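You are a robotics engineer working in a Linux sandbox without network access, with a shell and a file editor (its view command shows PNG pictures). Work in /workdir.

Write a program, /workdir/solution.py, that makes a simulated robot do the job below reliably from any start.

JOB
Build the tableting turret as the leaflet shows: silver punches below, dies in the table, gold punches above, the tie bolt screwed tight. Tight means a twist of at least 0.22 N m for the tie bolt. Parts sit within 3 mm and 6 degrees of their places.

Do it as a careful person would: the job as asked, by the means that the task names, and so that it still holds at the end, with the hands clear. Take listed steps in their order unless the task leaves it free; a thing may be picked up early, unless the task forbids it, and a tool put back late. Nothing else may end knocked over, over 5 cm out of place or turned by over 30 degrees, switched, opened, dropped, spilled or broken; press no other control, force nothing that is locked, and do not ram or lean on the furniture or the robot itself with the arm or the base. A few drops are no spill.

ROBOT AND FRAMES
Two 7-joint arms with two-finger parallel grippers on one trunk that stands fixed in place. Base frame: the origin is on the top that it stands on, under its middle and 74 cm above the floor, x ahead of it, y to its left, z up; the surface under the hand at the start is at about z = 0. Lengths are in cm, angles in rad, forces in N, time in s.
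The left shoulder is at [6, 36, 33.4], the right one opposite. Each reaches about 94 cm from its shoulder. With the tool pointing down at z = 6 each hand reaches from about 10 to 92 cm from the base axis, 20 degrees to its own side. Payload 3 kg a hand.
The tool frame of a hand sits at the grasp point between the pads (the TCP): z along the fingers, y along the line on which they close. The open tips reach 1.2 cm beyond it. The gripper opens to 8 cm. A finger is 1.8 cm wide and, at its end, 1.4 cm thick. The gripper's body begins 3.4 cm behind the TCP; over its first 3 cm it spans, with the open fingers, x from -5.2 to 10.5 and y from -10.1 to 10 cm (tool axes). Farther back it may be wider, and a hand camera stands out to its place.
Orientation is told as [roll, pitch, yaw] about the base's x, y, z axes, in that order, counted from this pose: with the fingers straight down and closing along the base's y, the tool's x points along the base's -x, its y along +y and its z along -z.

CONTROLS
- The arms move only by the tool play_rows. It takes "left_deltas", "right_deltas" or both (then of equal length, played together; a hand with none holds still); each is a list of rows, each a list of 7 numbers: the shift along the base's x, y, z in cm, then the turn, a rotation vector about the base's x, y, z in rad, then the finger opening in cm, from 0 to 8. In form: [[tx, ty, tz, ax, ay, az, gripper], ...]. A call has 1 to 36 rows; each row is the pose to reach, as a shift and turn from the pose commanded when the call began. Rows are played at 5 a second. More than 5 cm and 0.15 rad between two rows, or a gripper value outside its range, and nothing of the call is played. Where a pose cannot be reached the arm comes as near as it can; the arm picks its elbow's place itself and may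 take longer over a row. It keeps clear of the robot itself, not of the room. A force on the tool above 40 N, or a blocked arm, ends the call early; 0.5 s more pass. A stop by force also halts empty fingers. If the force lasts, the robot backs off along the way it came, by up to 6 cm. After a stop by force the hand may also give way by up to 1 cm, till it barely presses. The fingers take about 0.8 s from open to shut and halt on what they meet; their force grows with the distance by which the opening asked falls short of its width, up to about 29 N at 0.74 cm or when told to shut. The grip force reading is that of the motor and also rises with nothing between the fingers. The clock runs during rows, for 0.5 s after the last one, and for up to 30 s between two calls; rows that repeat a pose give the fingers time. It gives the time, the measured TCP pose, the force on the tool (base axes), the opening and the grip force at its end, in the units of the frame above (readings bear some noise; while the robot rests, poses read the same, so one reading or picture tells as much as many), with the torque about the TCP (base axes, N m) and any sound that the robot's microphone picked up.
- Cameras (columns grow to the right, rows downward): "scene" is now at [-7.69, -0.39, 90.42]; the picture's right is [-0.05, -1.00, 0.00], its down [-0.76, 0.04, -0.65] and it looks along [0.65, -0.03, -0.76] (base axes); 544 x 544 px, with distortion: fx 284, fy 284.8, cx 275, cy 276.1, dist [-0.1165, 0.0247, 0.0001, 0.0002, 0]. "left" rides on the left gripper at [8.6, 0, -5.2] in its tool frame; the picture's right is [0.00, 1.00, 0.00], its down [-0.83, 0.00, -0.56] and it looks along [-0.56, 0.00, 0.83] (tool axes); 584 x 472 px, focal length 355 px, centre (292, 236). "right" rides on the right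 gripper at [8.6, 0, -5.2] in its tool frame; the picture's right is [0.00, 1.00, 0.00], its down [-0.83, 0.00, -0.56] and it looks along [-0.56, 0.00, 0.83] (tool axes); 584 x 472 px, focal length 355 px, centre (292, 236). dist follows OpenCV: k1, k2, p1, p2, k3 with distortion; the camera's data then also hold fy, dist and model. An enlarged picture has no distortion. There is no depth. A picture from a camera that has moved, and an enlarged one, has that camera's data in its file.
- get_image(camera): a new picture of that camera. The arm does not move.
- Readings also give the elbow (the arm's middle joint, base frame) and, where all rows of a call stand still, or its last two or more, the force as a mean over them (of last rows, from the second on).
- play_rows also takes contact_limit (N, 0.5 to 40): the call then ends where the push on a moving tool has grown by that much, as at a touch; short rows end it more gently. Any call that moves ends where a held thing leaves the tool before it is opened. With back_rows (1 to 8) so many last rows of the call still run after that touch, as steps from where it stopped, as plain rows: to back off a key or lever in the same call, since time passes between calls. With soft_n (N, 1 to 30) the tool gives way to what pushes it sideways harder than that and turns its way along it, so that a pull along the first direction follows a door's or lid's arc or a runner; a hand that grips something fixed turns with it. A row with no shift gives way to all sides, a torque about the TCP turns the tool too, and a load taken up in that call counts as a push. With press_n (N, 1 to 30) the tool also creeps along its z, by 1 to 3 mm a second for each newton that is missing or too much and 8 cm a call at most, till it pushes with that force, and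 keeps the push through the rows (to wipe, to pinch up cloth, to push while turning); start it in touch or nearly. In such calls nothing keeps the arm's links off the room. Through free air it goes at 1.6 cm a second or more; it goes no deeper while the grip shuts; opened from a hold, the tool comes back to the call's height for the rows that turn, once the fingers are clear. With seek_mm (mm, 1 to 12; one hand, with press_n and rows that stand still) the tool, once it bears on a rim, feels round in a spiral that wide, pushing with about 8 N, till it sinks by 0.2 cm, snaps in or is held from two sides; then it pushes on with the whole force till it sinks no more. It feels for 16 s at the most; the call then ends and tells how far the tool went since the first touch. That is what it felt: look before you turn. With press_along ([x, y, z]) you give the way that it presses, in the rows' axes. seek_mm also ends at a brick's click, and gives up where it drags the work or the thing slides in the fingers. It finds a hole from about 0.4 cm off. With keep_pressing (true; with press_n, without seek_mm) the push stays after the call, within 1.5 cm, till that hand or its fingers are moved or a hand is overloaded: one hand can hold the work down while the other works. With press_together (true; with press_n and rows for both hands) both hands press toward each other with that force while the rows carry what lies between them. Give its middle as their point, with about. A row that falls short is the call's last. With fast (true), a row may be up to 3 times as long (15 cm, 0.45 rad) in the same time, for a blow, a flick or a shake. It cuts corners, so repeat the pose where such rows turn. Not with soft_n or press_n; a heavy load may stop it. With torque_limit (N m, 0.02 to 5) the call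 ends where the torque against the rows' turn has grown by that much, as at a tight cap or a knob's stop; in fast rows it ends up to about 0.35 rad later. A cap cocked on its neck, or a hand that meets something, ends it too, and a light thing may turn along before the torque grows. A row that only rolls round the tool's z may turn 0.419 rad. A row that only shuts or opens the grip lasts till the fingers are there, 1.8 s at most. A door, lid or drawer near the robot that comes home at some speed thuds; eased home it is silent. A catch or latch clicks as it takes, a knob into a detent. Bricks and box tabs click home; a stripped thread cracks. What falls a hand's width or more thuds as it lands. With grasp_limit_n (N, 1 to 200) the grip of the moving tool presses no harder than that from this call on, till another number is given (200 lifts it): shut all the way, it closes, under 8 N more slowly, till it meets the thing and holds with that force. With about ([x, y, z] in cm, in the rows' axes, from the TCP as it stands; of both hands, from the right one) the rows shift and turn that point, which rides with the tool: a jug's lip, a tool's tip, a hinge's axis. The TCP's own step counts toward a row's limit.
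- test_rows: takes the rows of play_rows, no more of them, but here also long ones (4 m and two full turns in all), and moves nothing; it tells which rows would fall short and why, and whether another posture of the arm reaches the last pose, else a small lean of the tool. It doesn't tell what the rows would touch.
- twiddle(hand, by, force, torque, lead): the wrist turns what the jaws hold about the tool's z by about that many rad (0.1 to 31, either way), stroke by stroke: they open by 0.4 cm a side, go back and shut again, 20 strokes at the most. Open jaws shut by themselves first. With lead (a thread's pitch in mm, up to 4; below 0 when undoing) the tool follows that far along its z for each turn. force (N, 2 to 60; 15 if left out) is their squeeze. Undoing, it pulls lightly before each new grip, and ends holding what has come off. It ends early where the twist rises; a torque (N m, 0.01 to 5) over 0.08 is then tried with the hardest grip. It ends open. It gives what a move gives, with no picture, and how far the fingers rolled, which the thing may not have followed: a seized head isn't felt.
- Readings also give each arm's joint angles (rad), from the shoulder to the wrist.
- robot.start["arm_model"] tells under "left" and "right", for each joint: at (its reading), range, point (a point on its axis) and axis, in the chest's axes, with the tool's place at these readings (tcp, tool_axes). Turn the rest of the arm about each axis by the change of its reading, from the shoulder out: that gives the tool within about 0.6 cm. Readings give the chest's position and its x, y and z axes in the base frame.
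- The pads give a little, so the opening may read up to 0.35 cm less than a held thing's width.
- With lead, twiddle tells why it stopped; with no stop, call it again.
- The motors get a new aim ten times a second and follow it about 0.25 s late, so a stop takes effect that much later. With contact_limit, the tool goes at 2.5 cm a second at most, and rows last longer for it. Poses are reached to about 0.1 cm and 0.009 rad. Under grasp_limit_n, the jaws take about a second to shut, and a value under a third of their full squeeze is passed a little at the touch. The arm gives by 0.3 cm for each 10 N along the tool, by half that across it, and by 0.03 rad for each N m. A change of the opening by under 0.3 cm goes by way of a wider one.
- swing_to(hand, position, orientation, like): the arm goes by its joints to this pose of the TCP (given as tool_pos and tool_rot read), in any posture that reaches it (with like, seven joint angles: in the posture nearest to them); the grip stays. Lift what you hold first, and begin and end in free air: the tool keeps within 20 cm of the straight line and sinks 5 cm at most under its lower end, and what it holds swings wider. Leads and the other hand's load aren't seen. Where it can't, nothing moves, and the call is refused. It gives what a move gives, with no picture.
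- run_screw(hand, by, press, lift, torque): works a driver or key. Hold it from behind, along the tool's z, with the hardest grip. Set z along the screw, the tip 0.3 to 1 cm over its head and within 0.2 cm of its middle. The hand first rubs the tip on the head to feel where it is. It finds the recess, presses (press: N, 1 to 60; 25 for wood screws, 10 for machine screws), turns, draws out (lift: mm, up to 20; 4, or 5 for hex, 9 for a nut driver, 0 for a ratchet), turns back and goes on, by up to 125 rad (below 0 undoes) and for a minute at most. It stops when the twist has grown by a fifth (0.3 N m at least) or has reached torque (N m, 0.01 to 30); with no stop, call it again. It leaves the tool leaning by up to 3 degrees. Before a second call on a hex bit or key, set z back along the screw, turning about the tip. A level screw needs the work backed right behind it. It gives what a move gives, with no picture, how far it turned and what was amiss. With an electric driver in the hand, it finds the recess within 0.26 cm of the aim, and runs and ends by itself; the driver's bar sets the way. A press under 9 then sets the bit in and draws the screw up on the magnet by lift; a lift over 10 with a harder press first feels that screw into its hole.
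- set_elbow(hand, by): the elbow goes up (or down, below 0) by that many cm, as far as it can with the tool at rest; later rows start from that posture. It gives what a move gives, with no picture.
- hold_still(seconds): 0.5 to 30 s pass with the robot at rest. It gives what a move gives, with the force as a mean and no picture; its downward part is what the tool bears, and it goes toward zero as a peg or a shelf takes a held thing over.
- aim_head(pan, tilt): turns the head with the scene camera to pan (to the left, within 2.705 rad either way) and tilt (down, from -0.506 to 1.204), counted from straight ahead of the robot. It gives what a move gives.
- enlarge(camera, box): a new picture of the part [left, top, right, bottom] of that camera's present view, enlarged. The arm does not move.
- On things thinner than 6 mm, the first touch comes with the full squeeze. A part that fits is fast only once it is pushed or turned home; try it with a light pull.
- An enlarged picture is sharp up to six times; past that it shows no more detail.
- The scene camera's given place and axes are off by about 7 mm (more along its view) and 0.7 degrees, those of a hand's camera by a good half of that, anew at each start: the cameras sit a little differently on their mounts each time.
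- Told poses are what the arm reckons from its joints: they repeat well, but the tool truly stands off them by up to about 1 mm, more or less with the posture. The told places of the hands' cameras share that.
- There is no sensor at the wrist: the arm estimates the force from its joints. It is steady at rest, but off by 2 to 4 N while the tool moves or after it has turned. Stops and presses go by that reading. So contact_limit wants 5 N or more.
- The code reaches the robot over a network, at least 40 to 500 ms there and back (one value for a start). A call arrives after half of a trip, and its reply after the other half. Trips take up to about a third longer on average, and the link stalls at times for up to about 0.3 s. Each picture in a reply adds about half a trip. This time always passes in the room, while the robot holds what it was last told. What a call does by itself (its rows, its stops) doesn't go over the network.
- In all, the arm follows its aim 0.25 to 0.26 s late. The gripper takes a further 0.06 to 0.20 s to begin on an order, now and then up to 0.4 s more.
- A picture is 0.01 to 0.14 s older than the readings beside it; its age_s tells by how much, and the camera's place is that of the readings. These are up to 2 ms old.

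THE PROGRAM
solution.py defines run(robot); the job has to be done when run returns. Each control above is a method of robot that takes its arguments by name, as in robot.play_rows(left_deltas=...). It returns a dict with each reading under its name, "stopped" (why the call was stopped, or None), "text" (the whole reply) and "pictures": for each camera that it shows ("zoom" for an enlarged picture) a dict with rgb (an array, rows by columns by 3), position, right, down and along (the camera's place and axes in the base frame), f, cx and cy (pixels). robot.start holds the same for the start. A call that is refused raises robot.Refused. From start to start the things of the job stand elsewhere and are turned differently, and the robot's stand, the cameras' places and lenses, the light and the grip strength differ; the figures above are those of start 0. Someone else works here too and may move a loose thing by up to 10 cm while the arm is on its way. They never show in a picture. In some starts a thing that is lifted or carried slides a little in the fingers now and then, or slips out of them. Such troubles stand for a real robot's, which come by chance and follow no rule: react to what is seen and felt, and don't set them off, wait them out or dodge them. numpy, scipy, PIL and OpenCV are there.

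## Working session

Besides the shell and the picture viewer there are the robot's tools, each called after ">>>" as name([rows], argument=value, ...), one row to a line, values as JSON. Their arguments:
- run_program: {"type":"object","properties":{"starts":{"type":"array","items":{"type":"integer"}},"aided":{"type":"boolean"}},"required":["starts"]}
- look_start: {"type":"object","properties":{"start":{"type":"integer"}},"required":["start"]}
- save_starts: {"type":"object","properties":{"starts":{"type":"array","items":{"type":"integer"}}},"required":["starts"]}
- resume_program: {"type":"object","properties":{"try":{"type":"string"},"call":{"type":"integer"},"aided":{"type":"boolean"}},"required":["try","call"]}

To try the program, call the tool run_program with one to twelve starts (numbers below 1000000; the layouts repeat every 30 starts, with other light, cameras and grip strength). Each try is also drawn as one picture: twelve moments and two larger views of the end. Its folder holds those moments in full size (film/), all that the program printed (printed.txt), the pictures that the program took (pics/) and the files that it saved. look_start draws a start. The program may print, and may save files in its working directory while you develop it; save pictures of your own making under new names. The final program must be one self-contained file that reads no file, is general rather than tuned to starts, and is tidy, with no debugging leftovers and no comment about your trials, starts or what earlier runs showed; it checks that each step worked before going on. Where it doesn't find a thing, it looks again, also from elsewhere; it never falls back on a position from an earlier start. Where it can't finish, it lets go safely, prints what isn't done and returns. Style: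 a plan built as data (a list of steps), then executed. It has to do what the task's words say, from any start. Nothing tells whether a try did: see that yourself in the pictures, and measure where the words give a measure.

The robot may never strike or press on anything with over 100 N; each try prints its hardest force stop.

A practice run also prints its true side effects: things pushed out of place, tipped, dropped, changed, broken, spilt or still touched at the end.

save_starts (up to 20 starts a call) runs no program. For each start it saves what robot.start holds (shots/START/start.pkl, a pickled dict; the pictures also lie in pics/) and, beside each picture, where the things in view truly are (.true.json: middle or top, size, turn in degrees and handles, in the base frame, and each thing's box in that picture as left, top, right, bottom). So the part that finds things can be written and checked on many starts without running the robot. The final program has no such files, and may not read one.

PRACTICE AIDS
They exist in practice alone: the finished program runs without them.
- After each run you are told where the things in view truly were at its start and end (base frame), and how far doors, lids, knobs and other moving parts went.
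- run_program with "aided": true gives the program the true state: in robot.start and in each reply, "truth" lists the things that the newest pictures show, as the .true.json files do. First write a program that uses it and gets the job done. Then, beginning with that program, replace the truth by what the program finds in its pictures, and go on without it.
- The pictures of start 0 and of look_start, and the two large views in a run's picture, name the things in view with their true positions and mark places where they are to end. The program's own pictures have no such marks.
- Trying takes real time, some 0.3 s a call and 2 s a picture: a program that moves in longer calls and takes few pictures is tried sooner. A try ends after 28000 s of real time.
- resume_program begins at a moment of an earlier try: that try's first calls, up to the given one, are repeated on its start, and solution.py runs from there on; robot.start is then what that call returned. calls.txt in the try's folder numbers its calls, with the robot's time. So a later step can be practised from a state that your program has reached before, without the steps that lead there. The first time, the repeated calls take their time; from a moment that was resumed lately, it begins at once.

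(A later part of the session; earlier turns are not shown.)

```bash
cd /workdir; ls; ls src my runs; cat src/a_head.py src/b_things.py
```

```text
my
pics
runs
shots
solution.py
src
start0
my:
geo.pkl
geo.py
k.py
load.py
m.png
mont.py
sheet0.png
sheet12.png
sheet18.png
sheet24.png
sheet6.png
survey.py
survey.txt
t1.py
t2.py
t3.py
t4.py
xlib.py

runs:
002_start1
004_start1
005_start1
006_start1
007_start14
007_start8
008_start11
008_start19
008_start24
008_start3
008_start4
008_start9

src:
a_head.py
b_things.py
c_kin.py
d_vision.py
"""Builds the tableting turret: lower punches, die table, dies, guide, tie bolt, upper punches.

Lengths are in cm and angles in rad. A pose is a 4 x 4 matrix in the base frame. A part's own
frame stands at the middle of its underside, with z up as it sits in the finished turret.
"""
from dataclasses import dataclass, field

import cv2
import numpy as np
from scipy import fft, ndimage
from scipy.spatial.transform import Rotation

X, Y, Z = np.eye(3)
QUARTER = np.pi / 2


class Trouble(Exception):
    """A step did not work out and may be tried again."""


# ---------------------------------------------------------------- poses

def unit(v):
    return v / np.maximum(np.linalg.norm(v, axis=-1, keepdims=True), 1e-12)


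def pose(position=(0, 0, 0), axes=np.eye(3)):
    T = np.eye(4)
    T[:3, :3], T[:3, 3] = axes, position
    return T


def turn(rotvec):
    return pose(axes=Rotation.from_rotvec(rotvec).as_matrix())


def rotvec(T):
    return Rotation.from_matrix(T[:3, :3]).as_rotvec()


def apply(T, points):
    """Points (n x 3) carried by one pose or by a stack of poses."""
    return np.asarray(points, float) @ np.swapaxes(T[..., :3, :3], -1, -2) + T[..., None, :3, 3]


def heading(T):
    return np.arctan2(T[1, 0], T[0, 0])


def lean(T):
    return np.arccos(np.clip(T[2, 2], -1, 1))


def wrap(angle, period=2 * np.pi):
    return (angle + period / 2) % period - period / 2


def around(count):
    return np.arange(count) * 2 * np.pi / count


inv = np.linalg.inv
norm = np.linalg.norm
DOWN = pose(axes=np.diag([-1.0, 1.0, -1.0]))


# ---------------------------------------------------------------- the things of the job

PITCH_RADIUS = 3.8          # the four stations stand on this circle
RACK_PITCH = 5.5
PUNCH_LENGTH = 13.34
STATIONS = [PITCH_RADIUS * np.array([np.cos(a), np.sin(a), 0]) for a in around(4)]


@dataclass(eq=False)
class Kind:
    """The shape of a thing, and the edges by which it is found."""
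    name: str
    face: float                 # height of the face that shows best from above
    period: float = 0.0         # turn about z after which it looks the same; 0 if it is round
    stack: tuple = ()           # round sections: radius, bottom, top
    boxes: tuple = ()           # square sections: pose, half sizes
    rings: tuple = ()           # round edges: x, y, z, radius
    corners: tuple = ()         # a closed run of straight edges
    sides: tuple = ()           # round sections whose outline shows
    hue: str = "grey"
    grid: float = 0.14          # cell size for searching

    def __post_init__(self):
        points, ways = [], []
        for x, y, z, radius in self.rings:
            a = around(int(20 + 10 * radius))
            points.append(np.c_[x + radius * np.cos(a), y + radius * np.sin(a), z + 0 * a])
            ways.append(np.c_[-np.sin(a), np.cos(a), 0 * a])
        for a, b in zip(self.corners, np.roll(self.corners, -1, axis=0)):
            points.append(np.linspace(a, b, int(norm(b - a) * 2.5))[1:-1])
            ways.append(unit(b - a) + 0 * points[-1])
        self.points, self.ways = np.vstack(points), np.vstack(ways)
        self.height = self.stack[-1][2] if self.stack else self.face


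def stations(z, radius):
    return tuple((x, y, z, radius) for x, y, _ in STATIONS)


def block(name, length, width, height, **more):
    half = np.array([length, width, height]) / 2
    corners = [(x * half[0], y * half[1], height) for x, y in ((1, 1), (-1, 1), (-1, -1), (1, -1))]
    return Kind(name, height, boxes=((pose(half[2] * Z), half),), corners=corners, grid=0.3, **more)


BASE = Kind("turret base", 3.6, QUARTER, grid=0.2,
            stack=((7.5, 0, 1.2), (5.8, 1.2, 3.6), (1.5, 3.6, 12.44), (1.2, 12.44, 13.14)),
            rings=((0, 0, 1.2, 7.37), (0, 0, 3.6, 5.75), (0, 0, 12.44, 1.5), (0, 0, 13.14, 0.54))
            + stations(3.6, 1.42))
TABLE = Kind("die table", 3.0, QUARTER, grid=0.2,
             stack=((5.8, 0, 3.0), (1.5, 3.0, 7.0), (1.2, 7.0, 7.7)),
             rings=((0, 0, 3.0, 5.75), (0, 0, 7.0, 1.46), (0, 0, 7.65, 0.49)) + stations(3.0, 1.6))
GUIDE = Kind("punch guide", 2.2, QUARTER, hue="blue", grid=0.2,
             stack=((5.4, 0, 2.2), (1.5, 2.2, 4.4)),
             rings=((0, 0, 2.2, 5.36), (0, 0, 4.4, 1.46), (0, 0, 4.35, 0.48)) + stations(2.15, 1.05))
LOWER = Kind("lower punch", PUNCH_LENGTH,
             stack=((1.27, 0, 0.7), (0.95, 0.7, 10.7), (0.5, 10.7, PUNCH_LENGTH)),
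             rings=((0, 0, PUNCH_LENGTH - 0.03, 0.47),),
             sides=((0.95, 1.5, 10.0), (0.5, 11.3, 13.2)))
UPPER = Kind("upper punch", PUNCH_LENGTH, hue="gold",
             stack=((0.5, 0, 2.6), (0.95, 2.6, 12.6), (1.27, 12.6, PUNCH_LENGTH)),
             rings=((0, 0, PUNCH_LENGTH - 0.08, 1.2),),
             sides=((0.95, 3.4, 11.9), (0.5, 0.2, 2.0)))
DIE = Kind("ring die", 2.22, grid=0.12,
           stack=((1.51, 0, 2.22),), rings=((0, 0, 2.22, 1.46), (0, 0, 2.22, 0.57)), sides=((1.51, 0.2, 2.0),))
BOLT = Kind("tie bolt", 13.7,
            stack=((0.4, 0, 11.3), (1.0, 11.3, 11.9), (1.8, 11.9, 13.7)),
            rings=((0, 0, 13.7, 1.72), (0, 0, 11.9, 1.72)), sides=((0.4, 0.2, 11.2), (1.75, 12.0, 13.6)))
LOWER_SLOTS = (np.arange(4) - 1.5) * RACK_PITCH
UPPER_SLOTS = (np.arange(4) - 2) * RACK_PITCH
LOWER_RACK = block("lower punch block", 22.0, 6.4, 3.2, period=np.pi,
                   rings=tuple((x, 0, 3.2, 1.42) for x in LOWER_SLOTS))
UPPER_RACK = block("upper punch block", 27.5, 6.4, 5.4, period=2 * np.pi,
                   rings=tuple((x, 0, 5.4, 1.08) for x in UPPER_SLOTS) + ((2 * RACK_PITCH, 0, 5.4, 0.52),))
TRAY = block("tray", 14.0, 13.0, 1.0, period=np.pi, hue="blue")
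LEAFLET = Kind("leaflet", 0.0, 2 * np.pi, grid=0.5,
               corners=((-21, 0, 0), (21, 0, 0), (21, 15, 26.4), (-21, 15, 26.4)),
               boxes=((pose((0, 9.24, 12.21)) @ turn(1.054 * X), np.array([21, 15.2, 2])),))


@dataclass(eq=False)
class Thing:
    kind: Kind
    pose: np.ndarray
    support: float = 0.0        # how well the last picture bore it out, up to 1

    @property
    def middle(self):
        return apply(self.pose, [self.kind.height / 2 * Z])[0]

    @property
    def upright(self):
        return lean(self.pose) < 0.25

    def edges(self, eye):
        """Points on the edges and outline that may show from the eye, and the edges' directions."""
        points, ways = [self.kind.points], [self.kind.ways]
        to_eye = apply(inv(self.pose), [eye])[0] * [1, 1, 0]
        for radius, bottom, top in self.kind.sides:
            share = radius / max(norm(to_eye), 1e-6)
            if share < 0.5:
                heights = np.linspace(bottom, top, int(4 + 4 * (top - bottom)))[:, None] * Z
                for side in np.array([-1, 1]) * np.sqrt(1 - share ** 2):
                    points.append(heights + radius * (share * unit(to_eye) + side * np.cross(Z, unit(to_eye))))
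                    ways.append(Z + 0 * heights)
        return apply(self.pose, np.vstack(points)), np.vstack(ways) @ self.pose[:3, :3].T

    def hides(self, points, eye, grow):
        """Which points lie behind this thing, grown by so much, as seen from the eye."""
        back = inv(self.pose)
        hidden = np.zeros(len(points), bool)
        start = apply(back, points)
        way = apply(back, [eye]) - start + 1e-9
        a, b = (way[:, :2] ** 2).sum(1), (start[:, :2] * way[:, :2]).sum(1)
        for radius, bottom, top in self.kind.stack:
            root = np.sqrt(np.maximum(0, b * b - a * ((start[:, :2] ** 2).sum(1) - (radius + grow) ** 2)))
            ends = (np.array([[bottom - grow], [top + grow]]) - start[:, 2]) / way[:, 2]
            hidden |= np.maximum((-b - root) / a, ends.min(0)).clip(0) < np.minimum((-b + root) / a, ends.max(0))
        for place, half in self.kind.boxes:
            start = apply(inv(place) @ back, points)
            way = apply(inv(place) @ back, [eye]) - start + 1e-9
            ends = (np.array([-half - grow, half + grow])[:, None] - start) / way
            hidden |= ends.min(0).max(1).clip(0) < ends.max(0).min(1).clip(None, 1)
        return hidden

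    def distance(self, points):
        """Signed distance of points from the thing's surface."""
        local = apply(inv(self.pose), points)
        away = np.hypot(local[..., 0], local[..., 1])
        outs = [np.stack([away - r, np.abs(local[..., 2] - (a + b) / 2) - (b - a) / 2], -1)
                for r, a, b in self.kind.stack]
        outs += [np.abs(apply(inv(place), local)) - half for place, half in self.kind.boxes]
        return np.min([norm(out.clip(0), axis=-1) + out.max(-1).clip(None, 0) for out in outs], axis=0)


def lying(kind):
    """The pose in which a rod or a die rests on its side, its middle over the origin."""
    rims = np.array([(radius, z) for radius, bottom, top in kind.stack for z in (bottom, top)])
    slopes = np.linspace(-0.2, 0.2, 401)[:, None]
    heights = (rims[:, 0] * np.cos(slopes) - (rims[:, 1] - kind.height / 2) * np.sin(slopes)).max(1)
    return pose(heights.min() * Z) @ turn((QUARTER - slopes[heights.argmin(), 0]) * Y) @ pose(-kind.height / 2 * Z)
```

```bash
cd /workdir; cat src/c_kin.py src/d_vision.py
```

```text
# ---------------------------------------------------------------- the arm's geometry

# Balls (link, x, y, z, radius) that fill the right arm at zero joint angles, from its shoulder.
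ARM_BALLS = np.array([
    (0, 0, -7, 0, 6), (0, 0, -3, -7, 6), (0, 0, 0, -14, 5.7),
    (1, 0, 7, 0, 6), (1, 0, 3, 7, 6), (1, 0, 0, 13, 5.8), (1, 0, 0, 17.5, 5.7),
    (2, 0, 0, 22, 5.7), (2, 3.5, 2.5, 27, 6.2), (2, 8.25, 6, 31.6, 5.5), (2, 8.25, 2, 31.6, 5.7),
    (3, 8.25, -6, 31.6, 5.5), (3, 8.25, -2, 31.6, 5.7), (3, 3.5, -2.5, 36.5, 6.2), (3, 0, 0, 42, 5.7),
    (4, 0, 0, 46.5, 5.7), (4, 0, 2.5, 51, 5.2), (4, 0, 6.5, 56, 4), (4, 0, 8, 61, 4),
    (4, 0, 8.5, 66, 4.4), (4, 0, 8, 70, 5), (4, 0, 4, 70, 5),
    (5, 0, 0, 70, 5), (5, -4.5, 0, 69, 5.5), (5, -8.8, 0, 66.2, 4.8), (5, -8.8, 0, 71, 4.8)])
FOREARM = ARM_BALLS[:, 0] >= 4

# Balls (x, y, z, radius) in the tool frame: the gripper's body, its camera and the flange.
HAND_BALLS = np.array(
    [(x, y, -4.4, 1.0) for x in (-1.3, 0, 1.3) for y in np.linspace(-9.2, 9.2, 15)]
    + [(x, y, -7.2, 2.2) for x in (-1.0, 1.0) for y in np.linspace(-8.2, 8.2, 8)]
    + [(0, y, -9.6, 2.8) for y in (-7.4, -4, 4, 7.4)]
    + [(x, y, z, 1.0) for x, z in ((7.6, -5.8), (9.6, -4.8), (8.8, -7.8), (10.8, -6.6)) for y in (-1.4, 1.4)]
    + [(5, 0, -9, 1.5), (7.5, 0, -8.5, 1.5), (-4, 0, -7, 1.3), (-4.5, 0, -9.5, 1.6)]
    + [(0, 0, -11.5, 4.6), (0, 0, -15.5, 4.7), (-6.2, 0, -12.8, 2.8)])


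def finger_balls(opening):
    """Balls that fill both fingers at this opening."""
    one = ([(x, y, z, 0.35) for x in (-0.55, 0.55) for y in (0.35, 1.05) for z in (0.85, 0.1, -0.65)]
           + [(x, y, z, 0.6) for x in (-0.45, 0.45) for y, z in ((1.4, -1.6), (2.0, -2.7))])
    return np.array([(x, side * (y + opening / 2), z, r) for x, y, z, r in one for side in (-1, 1)])


class Kinematics:
    """Forward and inverse kinematics of one arm, for many postures at once."""

    def __init__(self, model, chest):
        self.at = np.array(model["at"])
        self.low, self.high = np.array(model["range"]).T + [[0.05], [-0.05]]
        self.low[3] = 0.56                      # the elbow stays bent the same way
        self.axis = unit(np.array(model["axis"]))
        self.point = np.array(model["point"]) + chest
        self.shoulder = self.point[0]
        self.side = np.sign(self.shoulder[1])
        axes = Rotation.from_matrix(np.array(model["tool_axes"]).T).as_matrix()
        self.tcp = pose(np.array(model["tcp"]) + chest, axes)
        self.skew = np.cross(np.eye(3), self.axis[:, None])
        self.link = ARM_BALLS[:, 0].astype(int)
        upright = ARM_BALLS[:, 1:4] * [1, -self.side, 1] + self.shoulder
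        self.centres = apply(inv(self.chain(np.zeros((1, 7)))[0, self.link]), upright[:, None])

    def chain(self, q):
        """How each link has moved since the model's readings: postures x 7 x 4 x 4."""
        angle = (q - self.at)[..., None, None]
        R = np.eye(3) + np.sin(angle) * self.skew + (1 - np.cos(angle)) * (self.skew @ self.skew)
        T = np.zeros(R.shape[:2] + (4, 4))
        T[..., :3, :3], T[..., 3, 3] = R, 1
        T[..., :3, 3] = self.point - (R @ self.point[..., None])[..., 0]
        for i in range(1, 7):
            T[:, i] = T[:, i - 1] @ T[:, i]
        return T

    def tool(self, q):
        return self.chain(q)[:, 6] @ self.tcp

    def balls(self, q):
        return apply(self.chain(q)[:, self.link], self.centres)[:, :, 0]

    def solve(self, goals, swivel=0.0, like=None):
        """Postures for these tool poses with the elbow swung outward by swivel, and which of them hold."""
        goals = np.asarray(goals)
        swivel = np.broadcast_to(swivel, len(goals))
        if like is None:
            q = np.tile([0, 0.2, 0, 1.9, 0, 1.0, 0], (len(goals), 1))
            way = goals[:, :3, 3] - 20 * goals[:, :3, 2] - self.shoulder
            q[:, 0] = np.arctan2(way[:, 1], way[:, 0]) * self.axis[0, 2]
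        else:
            q = np.array(np.broadcast_to(like, (len(goals), 7)))
        busy = np.arange(len(goals))
        for _ in range(30):
            T = self.chain(q[busy])
            tool = T[:, 6] @ self.tcp
            axes = (T[:, :6, :3, :3] @ self.axis[:6, :, None])[..., 0]
            arms = tool[:, None, :3, 3] - apply(T[:, :6], self.point[:6, None])[:, :, 0]
            miss = np.hstack([(goals[busy, :3, 3] - tool[:, :3, 3]) / 30, goals[busy, :3, 2] - tool[:, :3, 2],
                              (-self.side * np.sin(swivel[busy]) - axes[:, 3, 2])[:, None]])
            tip = np.cross(axes, axes[:, 3:4])[..., 2:] * (np.arange(6) < 3)[:, None]
            J = np.concatenate([np.cross(axes, arms) / 30, np.cross(axes, tool[:, None, :3, 2]), tip], axis=2)
            step = np.linalg.solve(J @ J.transpose(0, 2, 1) + 3e-4 * np.eye(6), J @ miss[..., None])[..., 0]
            step /= np.maximum(1, np.abs(step).max(axis=1, keepdims=True) / 0.4)
            q[busy, :6] = np.clip(q[busy, :6] + step, self.low[:6], self.high[:6])
            busy = busy[norm(miss, axis=1) > 5e-4]
            if not len(busy):
                break
        T = self.chain(q)
        have, want = (T[:, 6] @ self.tcp)[:, :3, 0], goals[:, :3, 0]
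        roll = np.arctan2((np.cross(have, want) * (T[:, 6, :3, :3] @ self.axis[6])).sum(1), (have * want).sum(1))
        middle = (self.low[6] + self.high[6]) / 2
        q[:, 6] = middle + wrap(q[:, 6] + roll - middle)
        ok = (q[:, 6] > self.low[6]) & (q[:, 6] < self.high[6])
        ok[busy] = False
        return q, ok


# ---------------------------------------------------------------- seeing

# How far a fit may move a thing: x, y, z and the turns about them.
ON_TABLE = np.array([3, 3, 1e-4, 1e-5, 1e-5, 0.3])
MOUNT_ERROR = np.array([0.4, 0.4, 0.4, 0.007, 0.007, 0.007, 0.005])     # shift, turn, focal length
EDGE_STRENGTH = 5.0         # grey levels a pixel, summed over the colours, from which an edge counts


class Lens:
    """A hand camera: its place on the tool as told, and how it truly differs from that."""

    def __init__(self, told, tool):
        self.told_mount = inv(tool) @ camera_pose(told)
        self.f, self.centre = told["f"], np.array([told["cx"], told["cy"]])
        self.size = np.array(told["rgb"].shape[1::-1])
        self.error = np.zeros(7)

    @property
    def offset(self):
        return pose(self.error[:3]) @ turn(self.error[3:6])

    @property
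    def mount(self):
        return self.told_mount @ self.offset


def camera_pose(told):
    axes = np.array([told["right"], told["down"], told["along"]]).T
    return pose(told["position"], Rotation.from_matrix(axes).as_matrix())


class Picture:
    """A hand camera's picture, with its gradients and the part of it that the fingers leave free."""

    def __init__(self, told, lens, opening):
        self.lens, self.told_pose = lens, camera_pose(told)
        self.told_f, self.centre = told["f"], np.array([told["cx"], told["cy"]]) - 0.5
        self.rgb = cv2.GaussianBlur(np.asarray(told["rgb"], np.float32), (0, 0), 0.7)
        self.gx, self.gy = gradients(self.rgb)
        self.free = np.zeros(self.rgb.shape[:2], np.uint8)
        self.free[3:-3, 3:-3] = 1
        tool = self.told_pose @ inv(lens.told_mount)
        pad = [(x, y, z) for x in (-1.05, 1.05) for y in (-0.12, 1.55) for z in (-1.15, 1.35)]
        shank = [(x, y + out, z) for x in (-1.25, 1.25) for y in (0.7, 1.7) for out, z in ((0, -1), (1.3, -3.4))]
        for side in (-1, 1):
            for piece in (pad, shank):
                corners = self.project(apply(tool, (np.array(piece) + opening / 2 * Y) * [1, side, 1]))
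                cv2.fillConvexPoly(self.free, cv2.convexHull(corners.astype(np.int32)), 0)

    @property
    def pose(self):
        return self.told_pose @ self.lens.offset

    @property
    def eye(self):
        return self.pose[:3, 3]

    @property
    def f(self):
        return self.told_f * (1 + self.lens.error[6])

    @property
    def matrix(self):
        return np.array([[self.f, 0, self.centre[0]], [0, self.f, self.centre[1]], [0, 0, 1]]) @ inv(self.pose)[:3]

    def rays(self, pixels):
        return np.c_[(pixels - self.centre) / self.f, np.ones(len(pixels))]

    def project(self, points):
        matrix = self.matrix
        image = points @ matrix[:, :3].T + matrix[:, 3]
        return np.where(image[..., 2:] > 0.5, image[..., :2] / np.maximum(image[..., 2:], 0.5), -1e4)

    def sample(self, image, points):
        pixels = self.project(points).astype(np.float32)
        values = cv2.remap(image, pixels.reshape(len(points), -1, 2), None, cv2.INTER_LINEAR)
        return values.reshape(points.shape[:-1] + image.shape[2:])

    def edge_strength(self, points, ways):
        """How strongly the picture shows edges that run these ways at these points."""
        along = unit(self.project(points + 0.01 * ways) - self.project(points))
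        gx, gy = self.sample(self.gx, points), self.sample(self.gy, points)
        across = gx * along[..., 1:] - gy * along[..., :1]
        return np.sqrt((3 * across ** 2 - 2 * (gx ** 2 + gy ** 2)).sum(-1).clip(0))

    def hue(self, points):
        """The colour that most of these points show."""
        red, green, blue = self.sample(self.rgb, points).T + 8
        if np.mean(blue > 1.55 * red) > 0.55:
            return "blue"
        return "gold" if np.mean((red > 1.45 * blue) & (green > 1.25 * blue)) > 0.3 else "grey"

    def from_above(self, z, corner, cells, grid):
        """Edge directions, as doubled angles, on a grid that lies level at height z; and where it was seen."""
        to_world = np.array([[grid, 0, corner[0]], [0, grid, corner[1]], [0, 0, z], [0, 0, 1]])
        warp = self.matrix @ to_world
        flags = cv2.INTER_LINEAR | cv2.WARP_INVERSE_MAP
        blur = 0.45 * grid * self.told_f / max(self.eye[2] - z, 5)
        flat = cv2.warpPerspective(cv2.GaussianBlur(self.rgb, (0, 0), blur), warp, cells, flags=flags)
        seen = cv2.erode(cv2.warpPerspective(self.free, warp, cells, flags=flags), np.ones((3, 3), np.uint8))
        seen &= warp[2, 0] * np.arange(cells[0]) + warp[2, 1] * np.arange(cells[1])[:, None] + warp[2, 2] > 0
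        gx, gy = gradients(flat)
        doubled = ((gx + 1j * gy) ** 2).sum(-1)
        return seen * doubled / ((gx ** 2 + gy ** 2).sum(-1) + (2 * EDGE_STRENGTH) ** 2), seen


def gradients(rgb):
    return cv2.Scharr(rgb, -1, 1, 0) / 32, cv2.Scharr(rgb, -1, 0, 1) / 32


def visible_edges(picture, thing, others):
    """The thing's edge points that the picture should show, their directions, and their share of all."""
    eye = picture.eye
    points, ways = thing.edges(eye)
    facing = ~thing.hides(points, eye, -0.15)
    keep = facing & (picture.sample(picture.free, points) > 0)
    for other in others:
        if other is not thing and keep.any():
            keep &= ~other.hides(points + 0.4 * unit(eye - points), eye, 0.05)
    return points[keep], ways[keep], keep.sum() / max(facing.sum(), 1)


def support(picture, thing, others=()):
    """How well the picture bears out the thing's edges, and what share of them it can show."""
    points, ways, share = visible_edges(picture, thing, others)
    if len(points) < 8:
        return 0.0, 0.0
    across = unit(np.cross(points - picture.eye, ways))
    near = points[:, None] + np.linspace(-0.06, 0.06, 5)[:, None] * across[:, None]
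    strength = picture.edge_strength(near, ways[:, None]).max(1)
    return float(np.mean(strength ** 3 / (strength ** 3 + EDGE_STRENGTH ** 3))), share


@dataclass
class Sighting:
    """Edge points of a thing, in its own frame, with the pixels at which a picture shows them."""
    picture: Picture
    thing: Thing
    points: np.ndarray
    ways: np.ndarray
    pixels: np.ndarray
    weights: np.ndarray


def sight(picture, thing, others, reach):
    """Looks across each visible edge of the thing for the edge in the picture. A list of one sighting, or none."""
    points, ways, _ = visible_edges(picture, thing, others)
    if len(points) < 8:
        return []
    pixel = norm(points - picture.eye, axis=1).mean() / picture.told_f
    reach = max(reach, 1.5 * pixel)
    steps = np.linspace(-reach, reach, int(np.clip(4 * reach / pixel, 9, 80)))
    across = unit(np.cross(points - picture.eye, ways))
    strength = picture.edge_strength(points[:, None] + steps[:, None] * across[:, None], ways[:, None])
    strength = ndimage.gaussian_filter1d(strength, 0.8, axis=1)
    before, here, after = strength[:, :-2], strength[:, 1:-1], strength[:, 2:]
    merit = np.sqrt(here) * (here > before) * (here >= after) * np.exp(-(steps[1:-1] / reach) ** 2)
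    best = np.arange(len(points)), merit.argmax(1)
    between = (after[best] - before[best]) / (4 * here[best] - 2 * before[best] - 2 * after[best] + 1e-6)
    offsets = steps[1:-1][best[1]] + between.clip(-1, 1) * (steps[1] - steps[0])
    weights = (merit[best] > 0) * here[best] ** 2 / (here[best] ** 2 + 2 * EDGE_STRENGTH ** 2)
    return [Sighting(picture, thing, apply(inv(thing.pose), points), ways @ thing.pose[:3, :3],
                     picture.project(points + offsets[:, None] * across), weights)]


def adjust(sightings, width, freedom, lenses=()):
    """Moves the sighted things, and corrects the given lenses, so that the edges meet their pixels."""
    things = list(dict.fromkeys(s.thing for s in sightings))
    first = 6 * len(things)
    spread = np.concatenate([freedom] * len(things) + [MOUNT_ERROR] * len(lenses))
    gone = np.concatenate([np.zeros(first)] + [lens.error for lens in lenses])
    rows, offsets = [], []
    for s in sightings:
        points, camera = apply(s.thing.pose, s.points), s.picture.pose
        across = unit(np.cross(points - s.picture.eye, s.ways @ s.thing.pose[:3, :3].T))
        seen, way = apply(inv(camera), points), across @ camera[:3, :3]
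        offsets.append((way * s.picture.rays(s.pixels)).sum(1) * seen[:, 2])
        row, k = np.zeros((len(points), len(gone))), 6 * things.index(s.thing)
        row[:, k:k + 6] = np.c_[across, np.cross(points - s.thing.middle, across)]
        if s.picture.lens in lenses:
            k = first + 7 * lenses.index(s.picture.lens)
            row[:, k:k + 7] = np.c_[-way, np.cross(way, seen), (way * seen)[:, :2].sum(1)]
        rows.append(row)
    rows, offsets, weights = np.vstack(rows), np.concatenate(offsets), np.concatenate([s.weights for s in sightings])
    step = np.zeros(len(gone))
    for scale in (1.0, 0.6, 0.4, 0.4):
        trust = weights / (1 + ((offsets - rows @ step) / (scale * width)) ** 2) / 0.15 ** 2
        step = np.linalg.solve((rows.T * trust) @ rows + np.diag(spread ** -2),
                               rows.T @ (trust * offsets) - gone / spread ** 2)
    for thing, move in zip(things, step[:first].reshape(-1, 6)):
        thing.pose = pose(thing.middle + move[:3]) @ turn(move[3:]) @ pose(-thing.middle) @ thing.pose
    for lens, change in zip(lenses, step[first:].reshape(-1, 7)):
        lens.error = lens.error + change


def fit(thing, pictures, others=(), reach=0.5, freedom=ON_TABLE):
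    """Moves the thing onto its edges in the pictures, and notes and returns how well they bear it out."""
    for width in np.geomspace(reach, 0.1, 5):
        sightings = [s for picture in pictures for s in sight(picture, thing, others, width)]
        if sightings:
            adjust(sightings, width, freedom)
    scores, shares = np.array([support(picture, thing, others) for picture in pictures]).T
    thing.support = scores @ shares / max(shares.sum(), 1e-6) * min(1, 2 * shares.max())
    return thing.support


def candidates(kind, rest, pictures, area, count):
    """Poses at which the main edges of a thing that rests so match the pictures best."""
    model = Thing(kind, rest)
    points, ways = model.edges(1e3 * Z + 1e-3 * X)
    keep = ~model.hides(points, 1e3 * Z, -0.15) & (np.abs(ways[:, 2]) < 0.8)
    if model.upright:
        keep &= np.abs(points[:, 2] - rest[2, 3] - kind.face) < 0.1
    z, period = points[keep, 2].mean(), kind.period if model.upright else 2 * np.pi
    spots, marks = points[keep] @ [1, 1j, 0], -(unit(ways[keep, :2]) @ [1, 1j]) ** 2
    if kind is LEAFLET:         # its foot is a line that ends, unlike a seam in the bench
        spots, marks = np.r_[spots, spots / 3 + 22 * np.sign(spots.real)], np.r_[marks, -marks / 2]
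    corner, cells = area[0], tuple(cv2.getOptimalDFTSize(int(n)) for n in (area[1] - area[0]) / kind.grid)
    fields, seen = zip(*(picture.from_above(z, corner, cells, kind.grid) for picture in pictures))
    spectrum = fft.fft2((sum(fields) / np.maximum(sum(seen), 1)).astype(np.complex64))
    best, angles = np.zeros(spectrum.shape, np.float32), np.zeros(spectrum.shape, np.float32)
    for angle in np.arange(0, period + 1e-3, 2.2 * kind.grid / np.abs(spots).max()):
        cell = np.round(spots * np.exp(1j * angle) / kind.grid)
        kernel = np.zeros_like(spectrum)
        np.add.at(kernel, (cell.imag.astype(int), cell.real.astype(int)), marks * np.exp(2j * angle) / keep.sum())
        score = fft.ifft2(spectrum * fft.fft2(kernel).conj()).real
        angles[score > best] = angle
        best = np.maximum(best, score)
    peaks = np.argwhere((best == ndimage.maximum_filter(best, 11)) & (best > 0.12))
    peaks = sorted(peaks, key=lambda peak: -best[tuple(peak)])[:count]
    return [pose((*(corner + peak[::-1] * kind.grid), 0)) @ turn(angles[tuple(peak)] * Z) @ rest for peak in peaks]


def skin(picture, thing, others):
    """Points on the thing that tell its colour."""
    points = visible_edges(picture, thing, others)[0]
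    local = apply(inv(thing.pose), points)
    return apply(thing.pose, np.r_[local * [0.85, 0.85, 1], local * [0.45, 0.45, 1]])


def search(kind, rest, pictures, area, others=(), count=8):
    """Things of this kind that the pictures show within the area, the surest first."""
    found = []
    poses = candidates(kind, rest, pictures, area, count)
    if kind in (LEAFLET, UPPER_RACK):
        poses += [T @ turn(np.pi * Z) for T in poses]
    for T in poses:
        thing = Thing(kind, T)
        if fit(thing, pictures, others, 3 * kind.grid * (2 if kind is LEAFLET else 1)) > 0.3:
            clearest = max(pictures, key=lambda picture: visible_edges(picture, thing, others)[2])
            if clearest.hue(skin(clearest, thing, others)) == kind.hue:
                found.append(thing)
    return sorted(found, key=lambda thing: -thing.support)
```

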